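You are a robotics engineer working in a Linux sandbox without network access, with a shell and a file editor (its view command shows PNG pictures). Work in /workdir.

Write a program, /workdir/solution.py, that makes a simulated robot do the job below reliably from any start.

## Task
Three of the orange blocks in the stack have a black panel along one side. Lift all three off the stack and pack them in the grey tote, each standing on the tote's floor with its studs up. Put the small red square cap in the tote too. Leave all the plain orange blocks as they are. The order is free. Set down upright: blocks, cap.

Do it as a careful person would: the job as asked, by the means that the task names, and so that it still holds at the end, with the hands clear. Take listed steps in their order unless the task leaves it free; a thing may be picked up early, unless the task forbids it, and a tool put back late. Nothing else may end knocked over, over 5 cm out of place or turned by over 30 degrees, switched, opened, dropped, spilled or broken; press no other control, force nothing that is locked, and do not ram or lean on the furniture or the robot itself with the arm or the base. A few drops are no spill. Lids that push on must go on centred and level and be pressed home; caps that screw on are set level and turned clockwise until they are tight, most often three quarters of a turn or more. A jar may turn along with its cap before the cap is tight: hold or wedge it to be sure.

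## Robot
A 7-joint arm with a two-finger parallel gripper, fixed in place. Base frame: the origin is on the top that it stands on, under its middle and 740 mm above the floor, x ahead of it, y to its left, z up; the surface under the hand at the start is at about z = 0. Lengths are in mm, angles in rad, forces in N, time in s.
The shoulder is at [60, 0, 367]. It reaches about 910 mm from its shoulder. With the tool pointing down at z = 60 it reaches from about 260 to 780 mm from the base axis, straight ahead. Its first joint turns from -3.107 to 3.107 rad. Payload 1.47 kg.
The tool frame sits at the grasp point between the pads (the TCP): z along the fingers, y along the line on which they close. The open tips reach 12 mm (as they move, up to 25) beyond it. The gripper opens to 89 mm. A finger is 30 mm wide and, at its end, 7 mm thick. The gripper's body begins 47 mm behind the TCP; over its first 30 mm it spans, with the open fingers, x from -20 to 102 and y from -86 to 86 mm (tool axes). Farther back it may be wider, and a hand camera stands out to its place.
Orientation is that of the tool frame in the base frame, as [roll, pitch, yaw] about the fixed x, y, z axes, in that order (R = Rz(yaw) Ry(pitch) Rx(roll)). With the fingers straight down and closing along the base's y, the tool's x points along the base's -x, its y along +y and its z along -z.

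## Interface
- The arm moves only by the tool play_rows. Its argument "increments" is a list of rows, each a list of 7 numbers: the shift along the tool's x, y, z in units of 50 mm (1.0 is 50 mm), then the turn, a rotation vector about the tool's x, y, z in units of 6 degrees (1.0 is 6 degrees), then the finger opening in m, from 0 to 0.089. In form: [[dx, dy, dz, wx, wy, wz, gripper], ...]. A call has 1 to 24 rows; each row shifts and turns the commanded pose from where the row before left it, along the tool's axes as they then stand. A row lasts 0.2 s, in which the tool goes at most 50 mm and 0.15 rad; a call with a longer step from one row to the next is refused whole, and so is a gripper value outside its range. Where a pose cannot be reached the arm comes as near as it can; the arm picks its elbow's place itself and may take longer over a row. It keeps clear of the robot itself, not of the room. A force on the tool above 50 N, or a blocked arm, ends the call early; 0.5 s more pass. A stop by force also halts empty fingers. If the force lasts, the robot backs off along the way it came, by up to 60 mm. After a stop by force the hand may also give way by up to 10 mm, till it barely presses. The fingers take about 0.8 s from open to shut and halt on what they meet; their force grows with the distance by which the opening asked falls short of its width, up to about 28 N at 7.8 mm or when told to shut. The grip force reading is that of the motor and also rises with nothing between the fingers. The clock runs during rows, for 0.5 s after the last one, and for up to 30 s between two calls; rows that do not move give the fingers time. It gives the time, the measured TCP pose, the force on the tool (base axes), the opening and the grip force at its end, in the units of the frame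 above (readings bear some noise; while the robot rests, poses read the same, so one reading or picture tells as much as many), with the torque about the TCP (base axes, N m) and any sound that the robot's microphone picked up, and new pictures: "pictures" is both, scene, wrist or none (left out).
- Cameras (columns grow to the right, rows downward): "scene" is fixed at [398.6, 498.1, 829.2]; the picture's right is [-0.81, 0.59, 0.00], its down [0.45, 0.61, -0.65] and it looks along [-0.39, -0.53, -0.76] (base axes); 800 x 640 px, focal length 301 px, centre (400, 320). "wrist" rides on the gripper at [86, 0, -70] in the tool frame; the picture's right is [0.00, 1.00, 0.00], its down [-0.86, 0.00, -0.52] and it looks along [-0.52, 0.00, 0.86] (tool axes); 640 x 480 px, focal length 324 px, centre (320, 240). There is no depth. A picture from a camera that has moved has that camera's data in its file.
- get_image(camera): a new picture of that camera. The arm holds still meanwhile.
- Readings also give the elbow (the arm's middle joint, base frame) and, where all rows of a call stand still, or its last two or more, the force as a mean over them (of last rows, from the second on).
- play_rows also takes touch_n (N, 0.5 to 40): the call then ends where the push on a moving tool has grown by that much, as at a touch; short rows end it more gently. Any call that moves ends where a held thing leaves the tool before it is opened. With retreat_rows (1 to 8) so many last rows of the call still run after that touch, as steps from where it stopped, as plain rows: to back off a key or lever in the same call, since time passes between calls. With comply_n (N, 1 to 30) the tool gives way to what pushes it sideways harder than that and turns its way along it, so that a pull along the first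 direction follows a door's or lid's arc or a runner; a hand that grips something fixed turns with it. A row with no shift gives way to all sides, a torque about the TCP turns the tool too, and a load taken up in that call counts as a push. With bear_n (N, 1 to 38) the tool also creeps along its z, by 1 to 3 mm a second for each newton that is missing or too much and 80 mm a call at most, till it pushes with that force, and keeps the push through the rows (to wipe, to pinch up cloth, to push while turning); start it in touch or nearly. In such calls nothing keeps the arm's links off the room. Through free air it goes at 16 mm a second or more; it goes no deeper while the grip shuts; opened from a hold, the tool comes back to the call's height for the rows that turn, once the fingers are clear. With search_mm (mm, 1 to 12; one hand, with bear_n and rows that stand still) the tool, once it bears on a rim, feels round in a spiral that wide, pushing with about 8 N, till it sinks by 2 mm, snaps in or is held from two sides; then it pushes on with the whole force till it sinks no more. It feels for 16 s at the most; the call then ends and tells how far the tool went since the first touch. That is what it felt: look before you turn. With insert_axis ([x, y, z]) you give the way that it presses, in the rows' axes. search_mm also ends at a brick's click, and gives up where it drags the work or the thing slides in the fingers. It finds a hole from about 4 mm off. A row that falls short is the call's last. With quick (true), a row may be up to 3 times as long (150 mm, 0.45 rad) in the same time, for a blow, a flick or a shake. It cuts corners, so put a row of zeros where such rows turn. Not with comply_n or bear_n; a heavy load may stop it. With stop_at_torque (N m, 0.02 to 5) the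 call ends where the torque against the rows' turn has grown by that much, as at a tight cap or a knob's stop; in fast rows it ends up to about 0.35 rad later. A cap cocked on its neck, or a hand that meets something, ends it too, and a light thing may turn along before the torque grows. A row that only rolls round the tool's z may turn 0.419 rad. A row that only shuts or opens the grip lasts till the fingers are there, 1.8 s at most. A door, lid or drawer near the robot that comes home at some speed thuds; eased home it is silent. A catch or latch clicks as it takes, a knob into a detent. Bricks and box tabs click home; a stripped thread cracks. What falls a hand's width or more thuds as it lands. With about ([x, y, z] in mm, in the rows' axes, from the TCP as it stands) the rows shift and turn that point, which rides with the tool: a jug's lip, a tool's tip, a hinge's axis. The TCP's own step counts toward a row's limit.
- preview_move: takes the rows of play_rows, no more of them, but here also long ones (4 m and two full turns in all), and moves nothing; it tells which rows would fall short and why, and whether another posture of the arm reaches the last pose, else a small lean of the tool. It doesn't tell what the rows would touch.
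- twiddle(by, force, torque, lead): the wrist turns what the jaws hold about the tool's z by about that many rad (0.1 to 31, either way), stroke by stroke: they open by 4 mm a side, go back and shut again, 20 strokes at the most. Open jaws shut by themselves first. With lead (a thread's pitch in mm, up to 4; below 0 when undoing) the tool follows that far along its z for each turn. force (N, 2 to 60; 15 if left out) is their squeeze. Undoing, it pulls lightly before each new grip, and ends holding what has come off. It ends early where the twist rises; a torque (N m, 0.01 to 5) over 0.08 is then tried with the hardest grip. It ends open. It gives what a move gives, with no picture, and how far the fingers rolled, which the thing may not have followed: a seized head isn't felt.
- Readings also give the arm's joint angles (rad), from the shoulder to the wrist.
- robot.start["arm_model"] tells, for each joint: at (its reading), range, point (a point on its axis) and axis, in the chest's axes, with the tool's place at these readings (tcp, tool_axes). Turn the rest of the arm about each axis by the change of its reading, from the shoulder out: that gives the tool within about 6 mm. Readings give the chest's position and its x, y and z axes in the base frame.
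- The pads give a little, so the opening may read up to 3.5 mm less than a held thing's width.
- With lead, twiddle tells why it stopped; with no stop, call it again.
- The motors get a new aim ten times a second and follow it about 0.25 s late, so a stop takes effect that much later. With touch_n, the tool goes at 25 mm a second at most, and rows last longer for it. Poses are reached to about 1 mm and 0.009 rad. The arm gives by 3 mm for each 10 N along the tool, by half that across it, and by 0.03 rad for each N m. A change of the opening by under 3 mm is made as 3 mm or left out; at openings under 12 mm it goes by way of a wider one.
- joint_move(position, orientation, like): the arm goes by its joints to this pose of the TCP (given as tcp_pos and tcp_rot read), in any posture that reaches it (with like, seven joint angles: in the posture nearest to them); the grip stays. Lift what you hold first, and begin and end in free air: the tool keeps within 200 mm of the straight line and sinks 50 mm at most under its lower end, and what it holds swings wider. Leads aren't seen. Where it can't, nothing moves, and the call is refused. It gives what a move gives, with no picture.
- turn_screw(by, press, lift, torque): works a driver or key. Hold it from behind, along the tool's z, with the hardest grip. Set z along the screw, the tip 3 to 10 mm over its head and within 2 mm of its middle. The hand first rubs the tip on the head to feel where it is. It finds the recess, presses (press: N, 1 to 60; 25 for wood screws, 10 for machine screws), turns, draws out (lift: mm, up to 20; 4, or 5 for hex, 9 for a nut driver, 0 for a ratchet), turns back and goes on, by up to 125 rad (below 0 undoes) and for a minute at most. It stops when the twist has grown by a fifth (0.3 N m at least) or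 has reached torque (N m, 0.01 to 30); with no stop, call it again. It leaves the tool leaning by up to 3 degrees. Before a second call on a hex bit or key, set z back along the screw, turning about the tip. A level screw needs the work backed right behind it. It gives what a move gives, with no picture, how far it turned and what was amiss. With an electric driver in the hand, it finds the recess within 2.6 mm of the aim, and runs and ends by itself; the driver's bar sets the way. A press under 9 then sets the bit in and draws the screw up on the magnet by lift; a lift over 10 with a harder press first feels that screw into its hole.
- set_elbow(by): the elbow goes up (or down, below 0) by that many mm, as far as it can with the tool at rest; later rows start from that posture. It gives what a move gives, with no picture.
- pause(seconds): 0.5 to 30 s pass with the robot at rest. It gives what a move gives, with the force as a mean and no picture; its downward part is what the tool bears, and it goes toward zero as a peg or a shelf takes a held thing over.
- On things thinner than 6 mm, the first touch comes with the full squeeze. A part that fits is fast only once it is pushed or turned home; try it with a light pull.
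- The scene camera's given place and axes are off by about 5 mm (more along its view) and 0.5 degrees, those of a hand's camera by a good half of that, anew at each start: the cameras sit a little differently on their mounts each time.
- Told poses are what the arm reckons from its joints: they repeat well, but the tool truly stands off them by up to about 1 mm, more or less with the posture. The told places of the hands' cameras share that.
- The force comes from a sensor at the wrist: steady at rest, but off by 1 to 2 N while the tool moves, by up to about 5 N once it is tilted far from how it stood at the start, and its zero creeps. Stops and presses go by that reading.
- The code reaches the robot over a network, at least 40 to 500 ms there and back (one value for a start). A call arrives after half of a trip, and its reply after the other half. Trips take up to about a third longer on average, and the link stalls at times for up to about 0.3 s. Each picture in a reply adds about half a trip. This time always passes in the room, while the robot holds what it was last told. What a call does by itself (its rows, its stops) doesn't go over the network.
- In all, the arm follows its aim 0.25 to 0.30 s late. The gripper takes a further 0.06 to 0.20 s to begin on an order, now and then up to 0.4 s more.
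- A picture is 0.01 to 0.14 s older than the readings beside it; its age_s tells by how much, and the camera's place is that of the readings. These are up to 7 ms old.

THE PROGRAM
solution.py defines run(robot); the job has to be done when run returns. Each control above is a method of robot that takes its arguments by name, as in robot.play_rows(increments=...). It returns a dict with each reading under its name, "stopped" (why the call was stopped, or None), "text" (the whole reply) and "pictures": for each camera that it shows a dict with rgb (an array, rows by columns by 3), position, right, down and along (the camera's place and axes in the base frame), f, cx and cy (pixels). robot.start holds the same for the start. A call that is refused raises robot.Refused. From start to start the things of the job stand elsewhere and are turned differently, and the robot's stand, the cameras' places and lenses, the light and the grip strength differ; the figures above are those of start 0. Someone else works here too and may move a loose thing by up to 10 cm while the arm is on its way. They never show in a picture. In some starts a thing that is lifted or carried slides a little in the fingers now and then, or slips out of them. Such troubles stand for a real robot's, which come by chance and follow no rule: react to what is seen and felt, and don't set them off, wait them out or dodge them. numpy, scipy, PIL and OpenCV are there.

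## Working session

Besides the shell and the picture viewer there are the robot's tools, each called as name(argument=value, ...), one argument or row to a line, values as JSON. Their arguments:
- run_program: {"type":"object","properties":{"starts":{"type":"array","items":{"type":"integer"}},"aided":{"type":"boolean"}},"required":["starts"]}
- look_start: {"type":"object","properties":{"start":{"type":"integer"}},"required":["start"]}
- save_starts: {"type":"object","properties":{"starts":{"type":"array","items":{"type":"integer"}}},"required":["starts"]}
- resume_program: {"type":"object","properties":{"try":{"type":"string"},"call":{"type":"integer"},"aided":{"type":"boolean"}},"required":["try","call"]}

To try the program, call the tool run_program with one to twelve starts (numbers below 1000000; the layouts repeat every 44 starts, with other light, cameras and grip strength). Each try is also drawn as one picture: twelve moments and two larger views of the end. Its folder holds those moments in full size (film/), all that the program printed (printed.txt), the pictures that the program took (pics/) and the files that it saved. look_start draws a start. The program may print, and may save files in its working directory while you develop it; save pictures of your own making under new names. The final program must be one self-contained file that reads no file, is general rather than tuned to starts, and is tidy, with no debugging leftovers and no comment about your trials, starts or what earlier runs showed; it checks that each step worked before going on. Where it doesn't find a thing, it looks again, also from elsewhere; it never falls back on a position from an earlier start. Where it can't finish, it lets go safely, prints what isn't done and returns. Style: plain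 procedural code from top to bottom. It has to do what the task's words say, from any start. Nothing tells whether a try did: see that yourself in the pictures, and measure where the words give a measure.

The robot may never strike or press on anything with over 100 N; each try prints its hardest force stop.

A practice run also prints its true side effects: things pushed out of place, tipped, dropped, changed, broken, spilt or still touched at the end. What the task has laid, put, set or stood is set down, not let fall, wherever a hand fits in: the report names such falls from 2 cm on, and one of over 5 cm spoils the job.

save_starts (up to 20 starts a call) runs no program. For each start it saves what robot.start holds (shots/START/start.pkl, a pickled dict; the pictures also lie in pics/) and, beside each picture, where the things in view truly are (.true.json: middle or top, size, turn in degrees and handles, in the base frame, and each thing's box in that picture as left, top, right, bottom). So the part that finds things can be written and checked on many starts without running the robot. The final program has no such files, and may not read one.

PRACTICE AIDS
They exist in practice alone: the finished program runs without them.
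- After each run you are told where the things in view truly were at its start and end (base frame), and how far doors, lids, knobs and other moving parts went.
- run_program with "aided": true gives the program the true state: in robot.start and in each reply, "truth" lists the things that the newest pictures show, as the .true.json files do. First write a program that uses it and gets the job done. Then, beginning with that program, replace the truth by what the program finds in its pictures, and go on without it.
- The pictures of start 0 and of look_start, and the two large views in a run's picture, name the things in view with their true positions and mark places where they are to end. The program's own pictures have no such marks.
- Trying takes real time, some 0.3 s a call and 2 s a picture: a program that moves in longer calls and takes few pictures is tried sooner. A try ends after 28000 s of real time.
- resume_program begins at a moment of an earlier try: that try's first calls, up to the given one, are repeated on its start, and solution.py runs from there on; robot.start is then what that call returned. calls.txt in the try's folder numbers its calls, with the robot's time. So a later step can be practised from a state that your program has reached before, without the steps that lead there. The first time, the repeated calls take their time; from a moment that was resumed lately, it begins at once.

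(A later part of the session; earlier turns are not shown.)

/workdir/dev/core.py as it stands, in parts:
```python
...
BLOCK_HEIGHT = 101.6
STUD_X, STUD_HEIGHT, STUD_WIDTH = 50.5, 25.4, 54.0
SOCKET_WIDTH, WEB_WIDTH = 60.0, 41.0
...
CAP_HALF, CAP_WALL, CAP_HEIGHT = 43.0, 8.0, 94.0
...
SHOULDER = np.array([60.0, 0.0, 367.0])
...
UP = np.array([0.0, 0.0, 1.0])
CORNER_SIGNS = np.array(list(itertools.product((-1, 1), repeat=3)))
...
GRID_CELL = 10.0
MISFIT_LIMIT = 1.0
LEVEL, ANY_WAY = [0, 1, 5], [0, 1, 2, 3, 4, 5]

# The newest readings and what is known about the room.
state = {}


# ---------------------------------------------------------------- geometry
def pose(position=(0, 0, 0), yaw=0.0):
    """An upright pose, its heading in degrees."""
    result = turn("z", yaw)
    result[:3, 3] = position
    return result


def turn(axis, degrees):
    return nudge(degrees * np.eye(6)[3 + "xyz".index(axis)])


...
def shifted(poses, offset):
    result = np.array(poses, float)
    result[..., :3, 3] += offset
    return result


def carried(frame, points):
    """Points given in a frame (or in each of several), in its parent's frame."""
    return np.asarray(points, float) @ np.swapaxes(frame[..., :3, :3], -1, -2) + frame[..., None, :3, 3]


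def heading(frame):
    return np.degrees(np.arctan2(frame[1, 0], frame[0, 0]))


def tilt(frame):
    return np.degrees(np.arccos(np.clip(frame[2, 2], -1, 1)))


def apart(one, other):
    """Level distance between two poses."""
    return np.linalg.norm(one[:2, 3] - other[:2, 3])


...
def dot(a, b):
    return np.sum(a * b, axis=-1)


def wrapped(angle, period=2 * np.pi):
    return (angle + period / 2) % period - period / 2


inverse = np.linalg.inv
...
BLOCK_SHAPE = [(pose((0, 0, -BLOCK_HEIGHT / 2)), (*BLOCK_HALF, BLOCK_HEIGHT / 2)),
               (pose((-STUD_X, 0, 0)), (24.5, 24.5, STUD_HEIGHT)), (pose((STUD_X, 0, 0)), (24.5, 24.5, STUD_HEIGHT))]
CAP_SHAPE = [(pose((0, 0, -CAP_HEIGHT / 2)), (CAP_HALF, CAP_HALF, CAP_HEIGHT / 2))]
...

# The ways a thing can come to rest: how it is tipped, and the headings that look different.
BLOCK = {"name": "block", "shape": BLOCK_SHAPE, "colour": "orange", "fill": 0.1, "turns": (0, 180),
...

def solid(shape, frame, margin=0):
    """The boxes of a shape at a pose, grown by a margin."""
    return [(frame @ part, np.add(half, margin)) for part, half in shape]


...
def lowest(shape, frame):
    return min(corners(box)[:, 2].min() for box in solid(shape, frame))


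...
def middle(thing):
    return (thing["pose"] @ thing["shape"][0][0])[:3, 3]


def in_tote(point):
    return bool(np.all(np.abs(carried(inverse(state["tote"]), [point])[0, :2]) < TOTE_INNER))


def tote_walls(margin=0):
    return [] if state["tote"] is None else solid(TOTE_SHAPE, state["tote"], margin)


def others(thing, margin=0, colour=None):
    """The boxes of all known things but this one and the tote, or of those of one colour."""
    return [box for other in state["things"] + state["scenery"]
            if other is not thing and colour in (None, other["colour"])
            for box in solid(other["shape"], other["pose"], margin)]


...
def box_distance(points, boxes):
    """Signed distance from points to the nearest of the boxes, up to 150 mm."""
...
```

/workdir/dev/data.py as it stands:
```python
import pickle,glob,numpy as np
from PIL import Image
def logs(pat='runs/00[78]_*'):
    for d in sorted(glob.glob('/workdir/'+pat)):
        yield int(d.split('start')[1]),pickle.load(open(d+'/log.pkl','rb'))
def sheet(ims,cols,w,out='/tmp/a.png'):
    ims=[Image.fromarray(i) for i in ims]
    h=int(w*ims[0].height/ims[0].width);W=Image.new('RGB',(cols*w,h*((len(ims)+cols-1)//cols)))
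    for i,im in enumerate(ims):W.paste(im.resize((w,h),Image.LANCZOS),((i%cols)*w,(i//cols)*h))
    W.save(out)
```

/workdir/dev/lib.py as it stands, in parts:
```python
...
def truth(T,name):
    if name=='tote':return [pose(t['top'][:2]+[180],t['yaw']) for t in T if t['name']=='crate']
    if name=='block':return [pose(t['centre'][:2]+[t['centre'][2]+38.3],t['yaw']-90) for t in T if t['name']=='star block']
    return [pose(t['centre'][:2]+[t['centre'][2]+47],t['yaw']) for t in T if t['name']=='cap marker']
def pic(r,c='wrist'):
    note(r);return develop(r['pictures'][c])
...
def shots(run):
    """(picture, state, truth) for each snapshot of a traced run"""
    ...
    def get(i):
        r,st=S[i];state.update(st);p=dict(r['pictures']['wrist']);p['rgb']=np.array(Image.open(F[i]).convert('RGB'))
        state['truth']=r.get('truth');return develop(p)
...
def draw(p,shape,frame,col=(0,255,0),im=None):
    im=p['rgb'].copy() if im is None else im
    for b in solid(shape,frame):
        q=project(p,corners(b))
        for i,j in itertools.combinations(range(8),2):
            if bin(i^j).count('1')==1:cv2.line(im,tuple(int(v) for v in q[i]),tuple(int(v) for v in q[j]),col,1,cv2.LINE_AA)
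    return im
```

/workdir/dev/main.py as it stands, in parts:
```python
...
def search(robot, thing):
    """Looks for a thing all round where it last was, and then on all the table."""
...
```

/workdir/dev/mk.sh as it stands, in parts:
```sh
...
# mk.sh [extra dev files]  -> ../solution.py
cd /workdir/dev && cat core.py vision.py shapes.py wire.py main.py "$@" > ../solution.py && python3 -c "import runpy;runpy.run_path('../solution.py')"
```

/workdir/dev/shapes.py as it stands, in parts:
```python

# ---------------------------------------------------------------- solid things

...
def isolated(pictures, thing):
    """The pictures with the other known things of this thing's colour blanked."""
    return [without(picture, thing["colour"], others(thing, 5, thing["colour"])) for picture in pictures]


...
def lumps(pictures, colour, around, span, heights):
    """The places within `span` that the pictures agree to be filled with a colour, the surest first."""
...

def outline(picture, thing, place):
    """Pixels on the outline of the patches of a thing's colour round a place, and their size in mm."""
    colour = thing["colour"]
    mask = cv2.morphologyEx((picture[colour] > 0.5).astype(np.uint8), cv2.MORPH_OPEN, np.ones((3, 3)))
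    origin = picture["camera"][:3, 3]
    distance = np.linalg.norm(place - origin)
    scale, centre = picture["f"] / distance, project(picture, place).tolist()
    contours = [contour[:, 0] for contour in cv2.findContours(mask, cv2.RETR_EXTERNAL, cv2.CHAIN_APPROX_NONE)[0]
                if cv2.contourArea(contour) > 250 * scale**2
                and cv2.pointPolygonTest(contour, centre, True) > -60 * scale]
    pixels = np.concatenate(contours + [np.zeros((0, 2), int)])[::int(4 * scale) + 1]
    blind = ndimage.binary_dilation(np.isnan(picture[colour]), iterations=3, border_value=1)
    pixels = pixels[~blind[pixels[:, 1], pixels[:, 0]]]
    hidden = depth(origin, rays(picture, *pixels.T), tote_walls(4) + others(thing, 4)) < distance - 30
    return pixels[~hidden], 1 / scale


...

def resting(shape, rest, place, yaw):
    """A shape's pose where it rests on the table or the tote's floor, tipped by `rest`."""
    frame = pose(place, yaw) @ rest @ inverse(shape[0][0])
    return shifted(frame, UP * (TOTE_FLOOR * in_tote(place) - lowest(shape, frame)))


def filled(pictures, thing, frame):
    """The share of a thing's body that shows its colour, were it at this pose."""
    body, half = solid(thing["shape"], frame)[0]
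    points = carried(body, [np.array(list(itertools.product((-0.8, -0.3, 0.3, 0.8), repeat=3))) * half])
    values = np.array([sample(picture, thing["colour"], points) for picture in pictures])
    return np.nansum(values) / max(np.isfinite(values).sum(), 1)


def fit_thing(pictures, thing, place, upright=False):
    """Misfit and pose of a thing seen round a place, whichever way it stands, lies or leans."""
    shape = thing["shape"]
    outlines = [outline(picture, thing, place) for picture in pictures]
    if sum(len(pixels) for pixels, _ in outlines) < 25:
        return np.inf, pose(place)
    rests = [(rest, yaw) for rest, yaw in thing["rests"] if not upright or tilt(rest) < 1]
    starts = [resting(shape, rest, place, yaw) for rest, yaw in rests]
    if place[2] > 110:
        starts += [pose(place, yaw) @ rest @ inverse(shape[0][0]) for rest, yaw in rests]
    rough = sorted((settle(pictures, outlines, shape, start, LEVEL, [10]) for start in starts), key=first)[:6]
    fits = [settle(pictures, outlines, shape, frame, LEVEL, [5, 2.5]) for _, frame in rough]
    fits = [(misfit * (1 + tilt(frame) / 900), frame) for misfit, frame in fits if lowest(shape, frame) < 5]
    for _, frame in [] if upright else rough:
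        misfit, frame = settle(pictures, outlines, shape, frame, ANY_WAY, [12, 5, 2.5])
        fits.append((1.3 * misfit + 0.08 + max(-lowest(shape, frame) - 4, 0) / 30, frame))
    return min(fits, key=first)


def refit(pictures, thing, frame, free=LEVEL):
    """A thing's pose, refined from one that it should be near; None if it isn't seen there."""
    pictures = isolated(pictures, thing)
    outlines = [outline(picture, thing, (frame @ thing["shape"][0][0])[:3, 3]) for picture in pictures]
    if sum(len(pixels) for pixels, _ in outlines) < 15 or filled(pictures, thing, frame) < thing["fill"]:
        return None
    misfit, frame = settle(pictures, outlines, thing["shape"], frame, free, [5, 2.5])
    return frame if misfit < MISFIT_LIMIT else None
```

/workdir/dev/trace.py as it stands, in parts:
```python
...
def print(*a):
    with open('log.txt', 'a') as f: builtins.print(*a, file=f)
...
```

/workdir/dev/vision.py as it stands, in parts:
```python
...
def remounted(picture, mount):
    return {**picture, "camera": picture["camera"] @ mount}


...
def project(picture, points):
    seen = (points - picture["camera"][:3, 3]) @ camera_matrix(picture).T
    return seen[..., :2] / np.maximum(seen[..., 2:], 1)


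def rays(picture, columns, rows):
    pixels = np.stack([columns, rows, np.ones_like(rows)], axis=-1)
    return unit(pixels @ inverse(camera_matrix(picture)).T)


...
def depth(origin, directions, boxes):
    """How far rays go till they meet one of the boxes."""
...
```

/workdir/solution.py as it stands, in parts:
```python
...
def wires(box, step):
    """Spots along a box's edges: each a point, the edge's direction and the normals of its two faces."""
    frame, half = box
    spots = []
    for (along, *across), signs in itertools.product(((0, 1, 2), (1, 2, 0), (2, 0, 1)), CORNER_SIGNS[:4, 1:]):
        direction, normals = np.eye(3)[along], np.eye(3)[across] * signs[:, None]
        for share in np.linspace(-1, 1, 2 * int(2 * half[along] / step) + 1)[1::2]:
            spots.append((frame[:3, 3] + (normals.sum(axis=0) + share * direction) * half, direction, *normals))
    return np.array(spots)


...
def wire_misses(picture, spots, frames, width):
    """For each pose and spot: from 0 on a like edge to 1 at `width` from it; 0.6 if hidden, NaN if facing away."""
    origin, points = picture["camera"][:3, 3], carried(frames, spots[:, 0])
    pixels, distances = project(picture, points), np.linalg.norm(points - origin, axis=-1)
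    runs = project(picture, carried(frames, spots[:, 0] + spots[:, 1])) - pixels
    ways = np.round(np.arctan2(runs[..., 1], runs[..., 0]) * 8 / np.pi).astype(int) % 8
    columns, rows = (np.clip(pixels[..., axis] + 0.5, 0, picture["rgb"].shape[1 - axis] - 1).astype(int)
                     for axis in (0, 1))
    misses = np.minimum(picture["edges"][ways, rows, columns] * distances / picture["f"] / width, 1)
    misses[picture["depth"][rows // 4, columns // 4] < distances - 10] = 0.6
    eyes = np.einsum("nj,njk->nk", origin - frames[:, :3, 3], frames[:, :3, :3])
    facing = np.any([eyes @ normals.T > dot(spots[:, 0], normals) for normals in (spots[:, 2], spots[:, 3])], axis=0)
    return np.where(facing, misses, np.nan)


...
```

View /tmp/a.png

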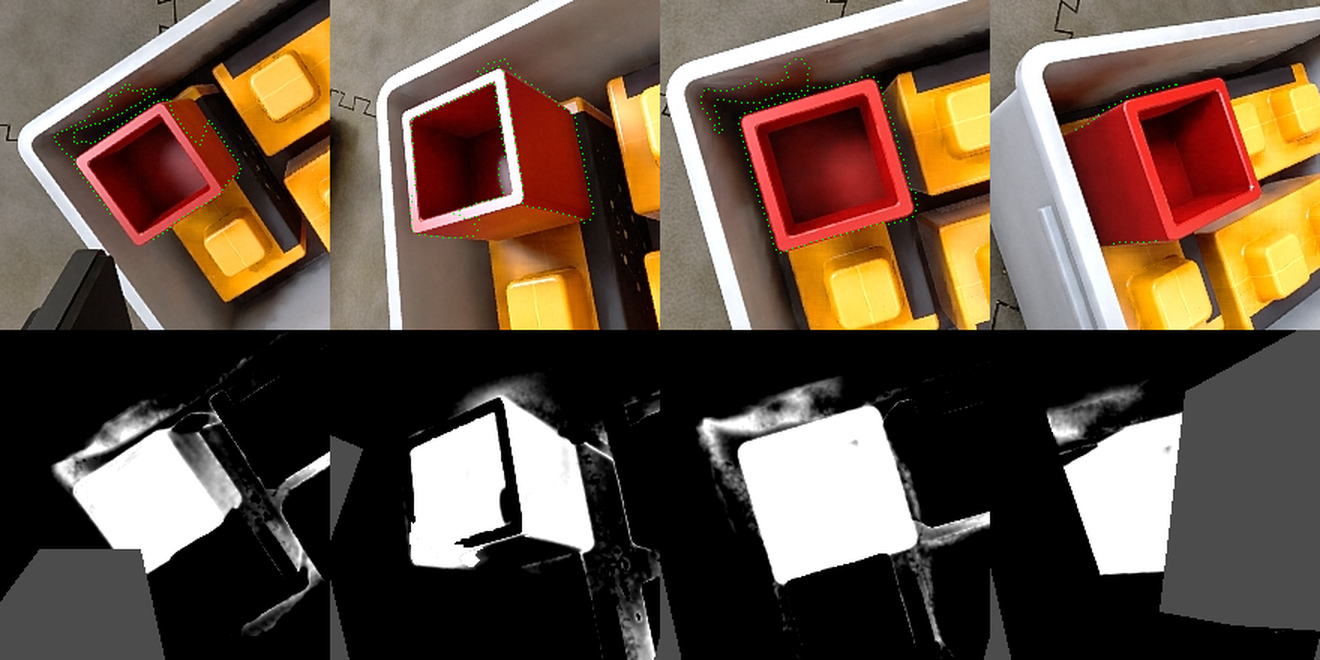

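```bash
cd /workdir/dev; cp shapes.py shapes_v3.py; cp wire.py wire_v3.py; cp main.py main_v3.py; cp core.py core_v3.py; cp vision.py vision_v3.py
python3 - <<'E'
s=open('shapes.py').read()
s=s[:s.index('def outline(picture')]+s[s.index('def filled('):s.index('def fit_thing(')]
s=s.replace("solid things","patches of colour")
open('shapes.py','w').write(s.rstrip('\n')+'\n')
c=open('core.py').read()
old=c[c.index("# The ways a thing can come to rest"):c.index("def solid(")]
new='''# "squares" (x, z, side) are the edges of studs, sockets and mouths; "flips" turn the body into itself.
BLOCK = {"name": "block", "shape": BLOCK_SHAPE, "colour": "orange", "fill": 0.1, "turns": (0, 180),
         "sag": 0.3, "room": 115, "flips": [turn("x", angle) for angle in (0, 90, 180, 270)],
         "squares": [(x, z, side) for x in (-STUD_X, STUD_X)
                     for z, side in ((STUD_HEIGHT, 47), (0, 53), (-BLOCK_HEIGHT, SOCKET_WIDTH))]}
CAP = {"name": "cap", "shape": CAP_SHAPE, "colour": "red", "fill": 0.7, "turns": (0, 90, 180, 270),
       "sag": 0, "room": 70, "flips": BLOCK["flips"] + [turn("y", 90), turn("y", 270)],
       "squares": [(0, 0, 2 * (CAP_HALF - CAP_WALL)), (0, -CAP_HEIGHT, 58)]}


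'''
c=c.replace(old,new)
c=c.replace('LEVEL, ANY_WAY = [0, 1, 5], [0, 1, 2, 3, 4, 5]','LEVEL, UP_AND_DOWN, ANY_WAY = np.array([(1, 1, 0, 0, 0, 1), (0, 0, 1, 0, 0, 0), (1, 1, 1, 1, 1, 1)])')
c=c.replace('MISFIT_LIMIT = 1.0','MISFIT_LIMIT, NO_EVIDENCE = 0.52, 0.6')
c=c.replace('''def tote_walls(margin=0):''','''def resting(shape, rest, place, yaw):
    """A shape's pose where it rests on the table, tipped by `rest`."""
    frame = pose(place, yaw) @ rest @ inverse(shape[0][0])
    return shifted(frame, -UP * lowest(shape, frame))


def tote_walls(margin=0):''')
c=c.replace('state = {}\n','state = {}\nrandom = np.random.default_rng()\n')
open('core.py','w').write(c)
E
cat > wire.py <<'E'


# ---------------------------------------------------------------- solid things

def wires(box, step):
    """Spots along a box's edges: each a point, the edge's direction and the normals of its two faces."""
    frame, half = box
    spots = []
    for (along, *across), signs in itertools.product(((0, 1, 2), (1, 2, 0), (2, 0, 1)), CORNER_SIGNS[:4, 1:]):
        direction, normals = np.eye(3)[along], np.eye(3)[across] * signs[:, None]
        for share in np.linspace(-1, 1, 2 * int(2 * half[along] / step) + 1)[1::2]:
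            spots.append((frame[:3, 3] + (normals.sum(axis=0) + share * direction) * half, direction, *normals))
    return np.array(spots)


def with_edges(picture, thing):
    """Adds the depth of what may hide a thing, and for eight directions the distance to an edge near its colour."""
    rgb = cv2.GaussianBlur(np.asarray(picture["rgb"], np.float32), (0, 0), 1.2)
    grey, tint = (np.array([cv2.Sobel(rgb @ np.float32(mix), -1, *order) for order in ((1, 0), (0, 1))])
                  for mix in ((1, 1, 1), (2, -2, 0)))
    slopes = np.where(np.hypot(*grey) > np.hypot(*tint), grey, tint)
    edges = cv2.Canny(*slopes.astype(np.int16), 25, 50, L2gradient=True) > 0
    edges &= ndimage.maximum_filter(picture[thing["colour"]] > 0.5, 31)
    angle = np.arctan2(-slopes[0], slopes[1])
    gaps = [cv2.distanceTransform(np.uint8(~edges | (np.abs(wrapped(angle - way, np.pi)) > 0.33)), cv2.DIST_L2, 5)
            for way in np.arange(8) * np.pi / 8]
    rows, columns = np.indices(edges.shape)[:, 2::4, 2::4]
    depths = depth(picture["camera"][:3, 3], rays(picture, columns.ravel(), rows.ravel()), tote_walls() + others(thing))
    blind = ndimage.binary_dilation(np.isnan(picture["red"][rows, columns]), border_value=1)
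    return {**picture, "edges": np.array(gaps), "depth": np.where(blind, 0, depths.reshape(rows.shape))}


def wire_misses(picture, spots, frames, width):
    """For each pose and spot: from 0 on a like edge to 1 at `width` from it; NaN where it is out of sight."""
    origin, points = picture["camera"][:3, 3], carried(frames, spots[:, 0])
    pixels, distances = project(picture, points), np.linalg.norm(points - origin, axis=-1)
    runs = project(picture, carried(frames, spots[:, 0] + spots[:, 1])) - pixels
    ways = np.round(np.arctan2(runs[..., 1], runs[..., 0]) * 8 / np.pi).astype(int) % 8
    columns, rows = (np.clip(pixels[..., axis] + 0.5, 0, picture["red"].shape[1 - axis] - 1).astype(int)
                     for axis in (0, 1))
    misses = np.minimum(picture["edges"][ways, rows, columns] * np.minimum(distances / picture["f"], 1.5) / width, 1)
    eyes = np.einsum("nj,njk->nk", origin - frames[:, :3, 3], frames[:, :3, :3])
    facing = np.any([eyes @ normals.T > dot(spots[:, 0], normals) for normals in (spots[:, 2], spots[:, 3])], axis=0)
    return np.where(facing & (picture["depth"][rows // 4, columns // 4] > distances - 10), misses, np.nan)


def poses_of(rows):
    """Poses from rows of x, y, z, roll, pitch and yaw in degrees."""
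    frames = shifted(np.tile(np.eye(4), (len(rows), 1, 1)), rows[:, :3])
    frames[:, :3, :3] = Rotation.from_euler("xyz", rows[:, 3:], degrees=True).as_matrix()
    return frames


def narrow_down(views, frames, width, free):
    """One round of a search. Gives the least misfit, and the best poses followed by variations of them."""
    misses = np.hstack([wire_misses(picture, spots, frames, width) for picture, spots in views]) - NO_EVIDENCE
    misfits = NO_EVIDENCE + np.nansum(misses, axis=1) / (np.isfinite(misses).sum(axis=1) + 20)
    best = frames[np.argsort(misfits)[:width**2]]
    parents = best[random.integers(len(best), size=12 * width**2 + 200)]
    changes = poses_of(random.normal(0, width / 4, (len(parents), 6)) * free)
    return misfits.min(), np.concatenate([best, parents @ changes])


def polish(pictures, thing, frame, free):
    """Misfit and pose of a thing, refined with all its edges; it moves in the `free` ones of six ways."""
    body, half = thing["shape"][0]
    boxes = [(pose(), np.subtract(half, 1))]
    boxes += [(inverse(body) @ pose((x, 0, z)), (side / 2, side / 2, 0)) for x, z, side in thing["squares"]]
    spots, views = np.concatenate([wires(box, 13) for box in boxes]), []
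    for picture in pictures:
        origin = picture["camera"][:3, 3]
        sights = depth(origin, carried(frame @ body, spots[:, 0]) - origin, solid(thing["shape"], frame, -2))
        views.append((picture, spots[sights > 1]))
    frames = (frame @ body)[None]
    for width in (12, 10, 8, 6, 5, 4, 4, 4):
        misfit, frames = narrow_down(views, frames, width, free)
    frame = frames[0] @ inverse(body)
    return misfit if filled(pictures, thing, frame) > thing["fill"] else 1, frame


def fit_thing(pictures, thing, place, upright=False):
    """Misfit and pose of a thing seen round a place, whichever way it stands, lies or leans on something."""
    pictures, (body, half) = [with_edges(picture, thing) for picture in pictures], thing["shape"][0]
    reach = thing["room"] + 45
    rows = random.uniform((*(place[:2] - reach), 40, 0, -1, 0), (*(place[:2] + reach), 360, 90, 1, 180), (200000, 6))
    rows[:, 4] = 45 * rows[:, 4]**3
    free = LEVEL if upright else ANY_WAY
    frames = poses_of(rows[:8000] * LEVEL + (0, 0, half[2], 0, 0, 0) if upright else rows)
    for width in (24, 20, 16, 13, 10, 8):
        ends = carried(frames, [(half[1] - half[0], 0, 0), (half[0] - half[1], 0, 0)])
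        gap = np.minimum(box_distance(ends, tote_walls() + others(thing)), ends[..., 2]).min(axis=1) - half[2]
        spots = wires((pose(), np.subtract(half, 1)), half[0] * (20 + width) / 100)
        _, frames = narrow_down([(picture, spots) for picture in pictures],
                                frames[np.abs(gap + 5) <= max(25, np.abs(gap + 5).min())], width, free)
    return min((polish(pictures, thing, frames[0] @ flip @ inverse(body), free)
                for flip in thing["flips"][:1 if upright else None]), key=first)


def refit(pictures, thing, frame, free=LEVEL):
    """A thing's pose, refined from one that it should be near; None if it isn't seen there."""
    misfit, frame = polish([with_edges(picture, thing) for picture in pictures], thing, frame, free)
    return frame if misfit < MISFIT_LIMIT else None
E
cat > t20.py <<'E'
# refit calls from logs: new against old against truth
exec(open("lib.py").read())
import re,sys,warnings,time,collections
warnings.simplefilter('ignore')
R=collections.defaultdict(list)
def upd():
    for t in state['things']: t.update({k:v for k,v in (CAP if t['name']=='cap' else BLOCK).items()})
for d in sorted(glob.glob('/workdir/runs/'+sys.argv[1])):
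    g=shots(os.path.basename(d))
    for l in open(d+'/log.txt'):
        m=re.search(r' refit\(\[pic(\d+)\] (\w+):(\w+)<(\S+) (\S+) [^>]*> <(\S+) (\S+) (\S+) h(\S+) t\d+>( \[2\])?\) -> (None|<(\S+) (\S+) (\S+) h(\S+))',l)
        if not m: continue
        p=g(int(m[1]));upd();f0=pose([float(m[i]) for i in (6,7,8)],float(m[9]))
        c=[t for t in state['things'] if t['name']==m[2]]
        t=min(c,key=lambda t:np.hypot(t['pose'][0,3]-float(m[4]),t['pose'][1,3]-float(m[5]))) if c else {**CAP,'pose':f0}
        T=min(truth(state['truth'] or [],m[2]),key=lambda T:apart(T,f0),default=None)
        kind='held' if m[10] else m[2]+m[3]+('-near' if state['gap']<60 else '')
        t0=time.time();q=with_edges(p,t);mi,f=polish([q],t,f0,UP_AND_DOWN if m[10] else LEVEL);dt=time.time()-t0
        neg=polish([q],t,f0@pose((45,35,0),30),LEVEL)
        old=None if m[11]=='None' else pose([float(m[i]) for i in (12,13,14)],float(m[15]))
        if T is None or apart(T,f0)>60: T=None
        e=lambda f:np.nan if f is None or T is None else np.linalg.norm((f-T)[:3,3])
        a=lambda f:np.nan if f is None or T is None else abs(wrapped(heading(f)-heading(T),90))
        R[kind].append((mi,e(f),a(f),e(old),a(old),neg[0] if apart(neg[1],f)>15 else 1,dt))
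        if mi>.48 or e(f)>4.5: print(os.path.basename(d),m[1],kind,np.round(R[kind][-1],2))
for k,v in R.items():
    v=np.array(v);print(k,len(v),'med',np.nanmedian(v,0),'max',np.nanmax(v,0),'negmin',np.sort(v[:,5])[:3])
E
(python3 t20.py '024_*' > /tmp/o1 2>&1 & python3 t20.py '02[36]_*' > /tmp/o2 2>&1; wait); cat /tmp/o1 /tmp/o2
```

```text
capstanding 14 med [0.26 1.26 0.39 1.21 0.6  1.   0.15] max [0.29 2.31 1.87 2.06 1.3  1.   0.22] negmin [1. 1. 1.]
blockpacked 59 med [0.32 1.58 0.22 1.99 0.4  0.77 0.28] max [ 0.44  2.92  1.29 10.05  3.1   0.86  0.47] negmin [0.68 0.69 0.7 ]
capstanding-near 7 med [0.24 1.63 0.44 1.7  0.4  1.   0.19] max [0.25 1.99 0.85 1.99 1.   1.   0.22] negmin [0.72 0.73 1.  ]
held 7 med [0.34 1.85 0.3  1.09 0.3  0.71 0.22] max [0.37 2.61 0.4  2.62 0.4  1.   0.3 ] negmin [0.41 0.57 0.7 ]
cappacked 7 med [0.27 1.32 0.65 3.81 1.5  1.   0.15] max [0.32 2.83 1.62 7.32 3.   1.   0.22] negmin [0.7 1.  1. ]
023_start15 34 capstanding [ 1.   51.04  8.72   nan   nan  1.    0.13]
023_start15 58 blockpacked [0.49 1.81 0.2  0.88 0.1  0.74 0.36]
023_start17 44 blockpacked [0.5  8.12 1.2  5.26 0.5  0.75 0.24]
026_start29 53 held [1.   2.82 0.4  2.75 0.4  1.   0.13]
026_start29 132 held [0.45 7.2  0.2  2.05 0.2  1.   0.17]
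capstanding 17 med [0.25 1.43 0.41 1.24 0.35 1.   0.14] max [ 1.   51.04  8.72  2.37  1.3   1.    0.21] negmin [1. 1. 1.]
blockpacked 86 med [0.29 1.59 0.46 1.4  0.4  0.74 0.22] max [0.5  8.12 1.35 5.26 1.6  0.84 0.42] negmin [0.67 0.67 0.68]
capstanding-near 9 med [0.23 0.84 0.43 1.08 0.6  1.   0.16] max [0.24 2.28 0.7  1.78 1.   1.   0.22] negmin [0.66 0.68 0.76]
held 10 med [0.35 2.2  0.2  2.1  0.2  0.85 0.14] max [1.   7.2  0.4  4.61 0.4  1.   0.23] negmin [0.52 0.62 0.66]
cappacked 10 med [0.25 1.28 0.21 3.35 1.3  1.   0.13] max [0.35 3.15 1.43 4.72 4.2  1.   0.23] negmin [0.56 0.66 0.68]
```

```bash
cd /workdir/dev; cat > t21.py <<'E'
exec(open("lib.py").read())
def upd():
    for t in state['things']: t.update({k:v for k,v in (CAP if t['name']=='cap' else BLOCK).items()})
ims=[]
for run,n,name in (('023_start17',44,'block'),('023_start15',58,'block'),('026_start29',53,'cap'),('026_start29',132,'cap')):
    g=shots(run);p=g(n);upd()
    im=p['rgb'].copy()
    for t in state['things']:
        if t['name']==name:
            f0=t['pose'] if name=='block' else state['tool']@inverse(state['grip'])
            q=with_edges(p,t);mi,f=polish([q],t,f0,LEVEL if name=='block' else UP_AND_DOWN)
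            im[q['edges'].min(0)==0]=(255,255,255);im=draw(p,t['shape'][:1],f,(0,255,0),im)
            T=min([T for T in state['truth'] if T['name'] in('star block','cap marker')],key=lambda T:np.linalg.norm(T['centre']-carried(f,[(0,0,-40)])[0]))
            print(run,round(mi,2),f[:3,3],f0[:3,3],T['centre'],T['tilt'],round(filled([p],t,f),2))
    ims.append(im)
sheet(ims,2,640)
E
python3 t21.py
```

```text
023_start17 0.5 [163.9  361.13 105.6 ] [161.09 368.31 105.6 ] [162.0, 369.0, 68.0] 0 0.42
023_start17 0.38 [ 99.21 537.18 105.6 ] [ 99.67 539.27 105.6 ] [99.0, 540.0, 68.0] 0 0.77
023_start17 0.37 [ 33.72 361.04 105.6 ] [ 37.   365.29 105.6 ] [34.0, 363.0, 68.0] 0 0.81
023_start15 0.5 [374.68 455.6  105.6 ] [376.34 456.42 105.6 ] [376.0, 456.0, 68.0] 0 0.38
023_start15 0.28 [310.87 633.44 105.6 ] [310.17 633.55 105.6 ] [311.0, 633.0, 68.0] 0 0.89
023_start15 0.29 [434.56 629.94 105.6 ] [433.73 627.5  105.6 ] [435.0, 630.0, 68.0] 0 0.81
026_start29 1 [489.16 118.3  302.97] [489.13 118.32 308.09] [487.0, 120.0, 257.0] 2 0.7
026_start29 0.46 [488.43 118.46 299.25] [488.41 118.47 309.49] [487.0, 120.0, 259.0] 0 0.95
```

View /tmp/a.png

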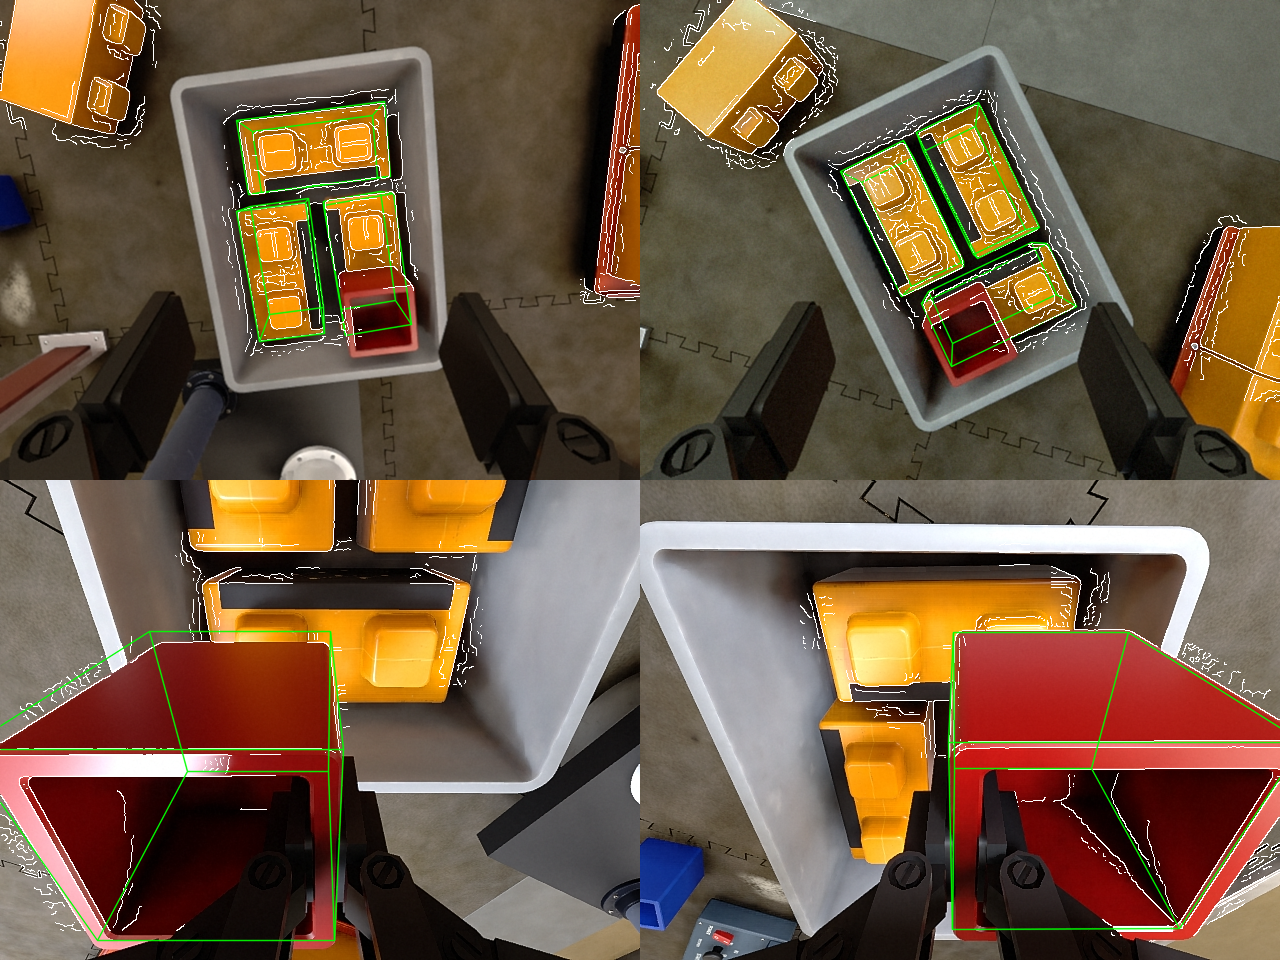

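```bash
cd /workdir/dev; sed -i 's/"fill": 0.7/"fill": 0.5/' core.py; sed -i 's/UP_AND_DOWN if m\[10\]/ANY_WAY if m[10]/' t20.py; cat >> lib.py <<'E'
def upd():
    for t in state['things']: t.update({k:v for k,v in (CAP if t['name']=='cap' else BLOCK).items()})
if os.environ.get('PATCH'):
    _s=open(f'{D}/wire.py').read()
    for _p in os.environ['PATCH'].split(';'):
        assert _p.split('=>')[0] in _s;_s=_s.replace(*_p.split('=>'))
    exec(_s)
E
cat > t22.py <<'E'
# global fits from logs
exec(open("lib.py").read())
import re,sys,warnings,time
warnings.simplefilter('ignore')
_p=polish;EV=[]
def polish(*a):
    r=_p(*a);EV.append(round(float(r[0]),2));return r
seen=set()
def test(name,P,b,place):
    T=min([t for t in state['truth'] if ('block' if b['name']=='block' else 'cap marker') in t['name']],key=lambda t:np.linalg.norm(place-t['centre']),default=None)
    if T is None or (name,tuple(T['centre'])) in seen: return
    seen.add((name,tuple(T['centre'])))
    t0=time.time();mi,f=fit_thing(P,b,place);c=carried(f,[(0,0,-38.2 if b['name']=='block' else -47)])[0]
    T=min(state['truth'],key=lambda t:np.linalg.norm(c-t.get('centre',0)))
    print(name,b['name'],'tote' if in_tote(place) else '',(c-T['centre']).round().astype(int),round(tilt(f)),T['tilt'],sorted(EV[-len(b['flips']):])[:2],f'{time.time()-t0:.0f}s')
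for d in sorted(glob.glob('/workdir/runs/'+sys.argv[1])):
    if not os.path.exists(d+'/log.txt'): continue
    name=os.path.basename(d);g=shots(name)
    if name<'026' and name>'025':
        P=[g(g.n+i) for i in (-5,-4,-3,-2)];g(g.n-1);upd();b=[t for t in state['things'] if t['status']=='fallen'][0]
        test(name,P,b,middle(b) if name[-2:]!='45' else np.array([792,-60,60.]))
    for l in open(d+'/log.txt'):
        m=re.search(r'fit_(?:thing|wires)\(\[pic(\d+) pic\d+ pic\d+ pic\d+\] \w+:(\w+)<(\S+) (\S+) [^>]*> \[([^]]*)\]',l)
        if not m: continue
        P=[g(int(m[1])+i) for i in range(4)];upd()
        b=min((t for t in state['things'] if t['status']==m[2]),key=lambda t:np.hypot(t['pose'][0,3]-float(m[3]),t['pose'][1,3]-float(m[4])))
        test(name,P,b,np.array(m[5].split(),float))
E
(python3 t22.py '025_*' > /tmp/o1 2>&1 & python3 t22.py '02[0-46]_*' > /tmp/o2 2>&1; wait); cat /tmp/o1 /tmp/o2
```

```text
025_start25 block  [-1  1 -1] 1 0 [0.28, 0.33] 7s
025_start26 block  [0 2 0] 91 90 [0.35, 0.46] 6s
025_start26 block  [0 1 0] 0 0 [0.3, 0.4] 6s
025_start26 block  [ 0  1 -2] 0 0 [0.28, 0.4] 6s
025_start27 block  [-1 -2 -1] 92 90 [0.26, 0.42] 7s
025_start28 block  [-1  2 -1] 63 63 [0.28, 0.4] 6s
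025_start29 block  [ 0  3 -1] 0 0 [0.26, 0.35] 6s
025_start30 block  [-1  1  2] 90 90 [0.3, 0.46] 6s
025_start31 block  [ 1 -1  0] 65 64 [0.26, 0.39] 6s
025_start44 block  [ 3 -1 -1] 1 0 [0.26, 0.34] 6s
025_start45 block  [ 2 -2  1] 180 180 [0.27, 0.43] 6s
025_start46 block  [ 2 -1 -1] 89 90 [0.28, 0.4] 6s
025_start47 block  [ 1 -2 -2] 90 90 [0.28, 0.42] 7s
025_start48 block  [ 1  1 -1] 1 0 [0.28, 0.39] 6s
022_start14 cap  [0 0 1] 90 90 [0.27, 0.3] 4s
022_start14 cap  [ 0 -1  0] 89 90 [0.26, 0.31] 4s
022_start14 cap  [-1 -2  0] 89 90 [0.27, 0.32] 5s
022_start19 cap  [-1  1  0] 90 90 [0.27, 0.31] 5s
022_start19 cap  [-1  1  2] 91 90 [0.32, 0.37] 6s
022_start7 cap  [0 1 1] 90 90 [0.25, 0.29] 4s
022_start7 cap  [-1  2  1] 179 180 [0.21, 0.43] 3s
023_start15 block tote [ 0  0 -1] 1 0 [0.27, 0.39] 6s
023_start15 block tote [ 0  0 -1] 1 0 [0.27, 0.4] 6s
023_start15 cap  [-1 -1 -1] 0 0 [0.2, 0.44] 5s
023_start15 cap  [0 0 0] 90 90 [0.22, 0.31] 5s
023_start15 cap  [-1 -1  0] 0 0 [0.18, 0.43] 4s
023_start17 block tote [-1 -1  0] 2 0 [0.27, 0.4] 6s
023_start17 cap tote [ 0 -2  2] 90 90 [0.21, 0.31] 6s
023_start17 cap  [-1 -2  1] 1 0 [0.17, 0.39] 6s
024_start18 cap  [2 0 0] 1 0 [0.2, 0.41] 4s
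024_start20 block  [265 153  17] 0 0 [0.24, 0.32] 5s
024_start24 block tote [  2 -12 -15] 92 0 [0.26, 0.29] 5s
026_start25 block  [-2  1  0] 1 0 [0.34, 0.39] 4s
026_start28 block  [0 1 0] 179 180 [0.18, 0.45] 5s
026_start29 block  [ 1  3 -2] 1 0 [0.28, 0.38] 4s
026_start29 cap tote [ 0  2 -1] 1 0 [0.21, 0.39] 4s
026_start29 cap tote [1 1 0] 1 0 [0.22, 0.39] 4s
026_start29 cap  [0 3 0] 90 90 [0.24, 0.3] 4s
026_start29 cap  [-1  2  0] 90 90 [0.26, 0.33] 4s
026_start29 cap  [-1  2 -2] 0 0 [0.17, 0.39] 4s
026_start29 cap tote [ 0  1 -1] 1 0 [0.21, 0.38] 5s
026_start30 block  [-2  2 -1] 0 0 [0.27, 0.36] 5s
```

```bash
cd /workdir/dev; python3 - <<'E'
s=open('wire.py').read()
s=s.replace('''    """One round of a search. Gives the least misfit, and the best poses followed by variations of them."""
    misses = np.hstack([wire_misses(picture, spots, frames, width) for picture, spots in views]) - NO_EVIDENCE
    misfits = NO_EVIDENCE + np.nansum(misses, axis=1) / (np.isfinite(misses).sum(axis=1) + 20)
    best = frames[np.argsort(misfits)[:width**2]]
''','''    """One round of a search. Gives the top score, and the best poses followed by variations of them."""
    hits = np.hstack([wire_hits(picture, spots, frames, width) for picture, spots in views])
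    scores = np.nansum(hits, axis=1) / np.sqrt(np.isfinite(hits).sum(axis=1) + 20)
    best = frames[np.argsort(-scores)[:width**2]]
''').replace("return misfits.min(), np.con","return scores.max(), np.con")
s=s.replace('''def wire_misses(picture, spots, frames, width):
    """For each pose and spot: from 0 on a like edge to 1 at `width` from it; NaN where it is out of sight."""''','''def wire_hits(picture, spots, frames, width):
    """For each pose and spot: from 0.6 on a like edge to -0.4 at `width` from it; NaN where it is out of sight."""''')
s=s.replace("distances - 10), misses, np.nan)","distances - 10), 0.6 - misses, np.nan)")
s=s.replace('"""Misfit and pose','"""Score and pose').replace("misfit, frames = narrow","score, frames = narrow")
s=s.replace('''return misfit if filled(pictures, thing, frame) > thing["fill"] else 1, frame''','''return score if filled(pictures, thing, frame) > thing["fill"] else 0, frame''')
s=s.replace("return min((polish","return max((polish").replace("misfit, frame = polish","score, frame = polish").replace("if misfit < MISFIT_LIMIT","if score > KNOWN_SCORE")
open('wire.py','w').write(s)
c=open('core.py').read()
c=c.replace('MISFIT_LIMIT, NO_EVIDENCE = 0.52, 0.6','KNOWN_SCORE, FOUND_SCORE = 1.2, 2.5')
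open('core.py','w').write(c)
E
sed -i 's/sorted(EV\[-len(b\[.flips.\]):\])\[:2\]/sorted(EV[-len(b["flips"]):])[:-3:-1]/; s/round(float(r\[0\]),2)/round(float(r[0]),1)/' t22.py
sed -i 's/if mi>.48 or/if mi<1.6 or/; s/>15 else 1,dt/>15 else 0,dt/; s/.negmin.,np.sort(v\[:,5\])\[:3\]/"min",v[:,0].min().round(2)/' t20.py
cat > t23.py <<'E'
exec(open("lib.py").read())
import warnings,sys;warnings.simplefilter('ignore')
for d in sorted(glob.glob('/workdir/runs/'+sys.argv[1])):
    g=shots(os.path.basename(d));P=[g(i) for i in range(5)];g(9);upd();T=truth(state['truth'],'cap')[0]
    state['scenery']=[s for s in state['scenery'] if 'name' not in s]
    P=[remounted(p,state['mount']) for p in P]
    print(d[-2:],end=' ')
    for pl in lumps(isolated(P,BLOCK),'orange',SHOULDER,1100,[55])[:3]:
        s,f=fit_thing(P,BLOCK,pl);print('B',round(s,1),carried(f,[(0,0,-50)])[0].astype(int),round(tilt(f)),end='; ')
    for pl in lumps(isolated(P,CAP),'red',SHOULDER,1000,[55])[:6]:
        s,f=fit_thing(P,CAP,pl,True);print('C',round(s,1),round(apart(f,T)),end='; ')
    print()
E
(python3 t23.py '024_*' > /tmp/o1 2>&1 & python3 t23.py '025_*' > /tmp/o2 2>&1; wait); cat /tmp/o1 /tmp/o2
(python3 t20.py '024_*' > /tmp/o1 2>&1 & python3 t20.py '02[36]_*' > /tmp/o2 2>&1; wait); cat /tmp/o1 /tmp/o2
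```

```text
18 B 4.0 [891 571  49] 2; B 2.8 [ -13 -341   47] 92; C 4.4 3; 
19 B 5.4 [912 546  50] 91; B 4.6 [  12 -373   53] 0; C 3.8 2; C -0.8 1299; 
20 B 5.1 [934 574  49] 1; B 3.5 [  34 -345   52] 90; C 6.1 2; 
21 B 5.3 [813 544  48] 91; B 4.5 [ -85 -377   53] 1; B 3.0 [ 396 -963   99] 95; C 4.2 2; C 0 1236; C -1.0 1296; 
22 B 6.6 [ 202 -328   49] 0; B 4.8 [192 960  46] 90; B 3.9 [ 927 -254  307] 4; C 5.9 2; C 0 1015; 
23 B 5.6 [ 204 -324   49] 1; B 4.5 [193 955  53] 91; B 3.9 [ 932 -260  308] 3; C 4.8 1; C 0 1138; 
24 B 4.9 [914 544  48] 91; B 4.6 [  13 -375   48] 1; C 4.9 1; C -0.8 1336; 
25 B 5.3 [  12 -374   52] 0; B 4.2 [913 545  49] 91; C 4.3 1; C -1.2 1333; 
26 B 4.4 [939 623  49] 2; B 4.0 [  35 -293   45] 89; C 3.9 0; 
27 B 5.0 [914 538  50] 90; B 5.1 [  13 -373   49] 1; C 4.3 1; C -0.8 1300; 
28 B 4.7 [935 625  46] 2; B 4.9 [  33 -294   52] 90; C 4.9 2; C 0 1163; 
29 B 5.2 [937 626  50] 0; B 4.7 [  35 -292   49] 90; C 6.5 3; C 0 1041; 
30 B 5.2 [913 542  49] 90; B 4.9 [  11 -370   50] 0; B 3.4 [ 524 -971   91] 90; C 6.0 3; C -1.6 1024; 
31 B 5.0 [939 621  52] 1; B 4.7 [  38 -294   47] 91; C 7.2 2; C 0 955; 
44 B 6.2 [ 960 -190   50] 91; C 6.2 3; 
45 B 4.3 [912 538  53] 90; B 4.7 [  15 -373   49] 2; C 4.9 1; C -1.5 1192; 
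46 B 4.2 [816 546  47] 91; B 4.6 [ -84 -375   55] 1; B 2.8 [ 409 -978  128] 95; C 4.8 1; C -1.3 1251; C -1.4 1111; 
47 B 4.5 [814 541  49] 91; B 4.5 [ -88 -376   52] 2; B 1.7 [ 399 -978  107] 103; C 5.8 1; C -0.7 1230; C 0 1143; 
48 B 5.5 [763 293  51] 89; B 5.2 [-136 -621   47] 0; C 3.1 2; C 0 793; C 0 659; C 0 1089; 
024_start18 27 held [2.42 4.87 0.28  nan  nan 0.21 0.15]
024_start22 21 held [2.74 5.6  1.62 0.62 0.1  0.93 0.21]
capstanding 14 med [ 3.29  1.31  0.36  1.21  0.6  -1.13  0.2 ] max [4.21 1.85 1.88 2.06 1.3  0.   0.28] min 2.46
blockpacked 59 med [ 3.43  1.54  0.22  1.99  0.4  -2.    0.29] max [ 4.9   2.95  1.11 10.05  3.1  -0.84  0.4 ] min 1.76
capstanding-near 7 med [ 3.47  1.62  0.43  1.7   0.4  -1.29  0.19] max [3.7  1.86 1.39 1.99 1.   0.   0.3 ] min 3.24
held 7 med [ 2.41  2.97  0.6   1.09  0.3  -0.14  0.18] max [2.74 5.6  1.62 2.62 0.4  0.93 0.23] min 2.22
cappacked 7 med [3.08 1.46 0.5  3.81 1.5  0.   0.16] max [3.63 2.61 2.21 7.32 3.   0.   0.23] min 2.56
023_start15 34 capstanding [ 0.   50.69  9.99   nan   nan  0.    0.19]
023_start15 58 blockpacked [ 1.11  1.67  0.08  0.88  0.1  -1.55  0.22]
023_start17 44 blockpacked [ 1.08  8.32  1.44  5.26  0.5  -1.64  0.2 ]
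capstanding 17 med [3.03 1.31 0.42 1.24 0.35 0.   0.17] max [ 3.96 50.69  9.99  2.37  1.3   0.    0.24] min 0.0
blockpacked 86 med [ 3.62  1.64  0.4   1.4   0.4  -1.75  0.22] max [ 4.53  8.32  1.44  5.26  1.6  -0.73  0.42] min 1.08
capstanding-near 9 med [ 3.51  0.65  0.43  1.08  0.6  -0.69  0.15] max [3.7  2.38 1.33 1.78 1.   0.   0.2 ] min 3.38
held 10 med [ 2.39  2.21  1.29  2.1   0.2  -0.08  0.17] max [2.87 3.39 2.07 4.61 0.4  0.52 0.24] min 2.05
cappacked 10 med [ 3.36  1.42  0.36  3.35  1.3  -0.14  0.16] max [3.94 3.2  1.11 4.72 4.2  0.   0.2 ] min 2.31
```

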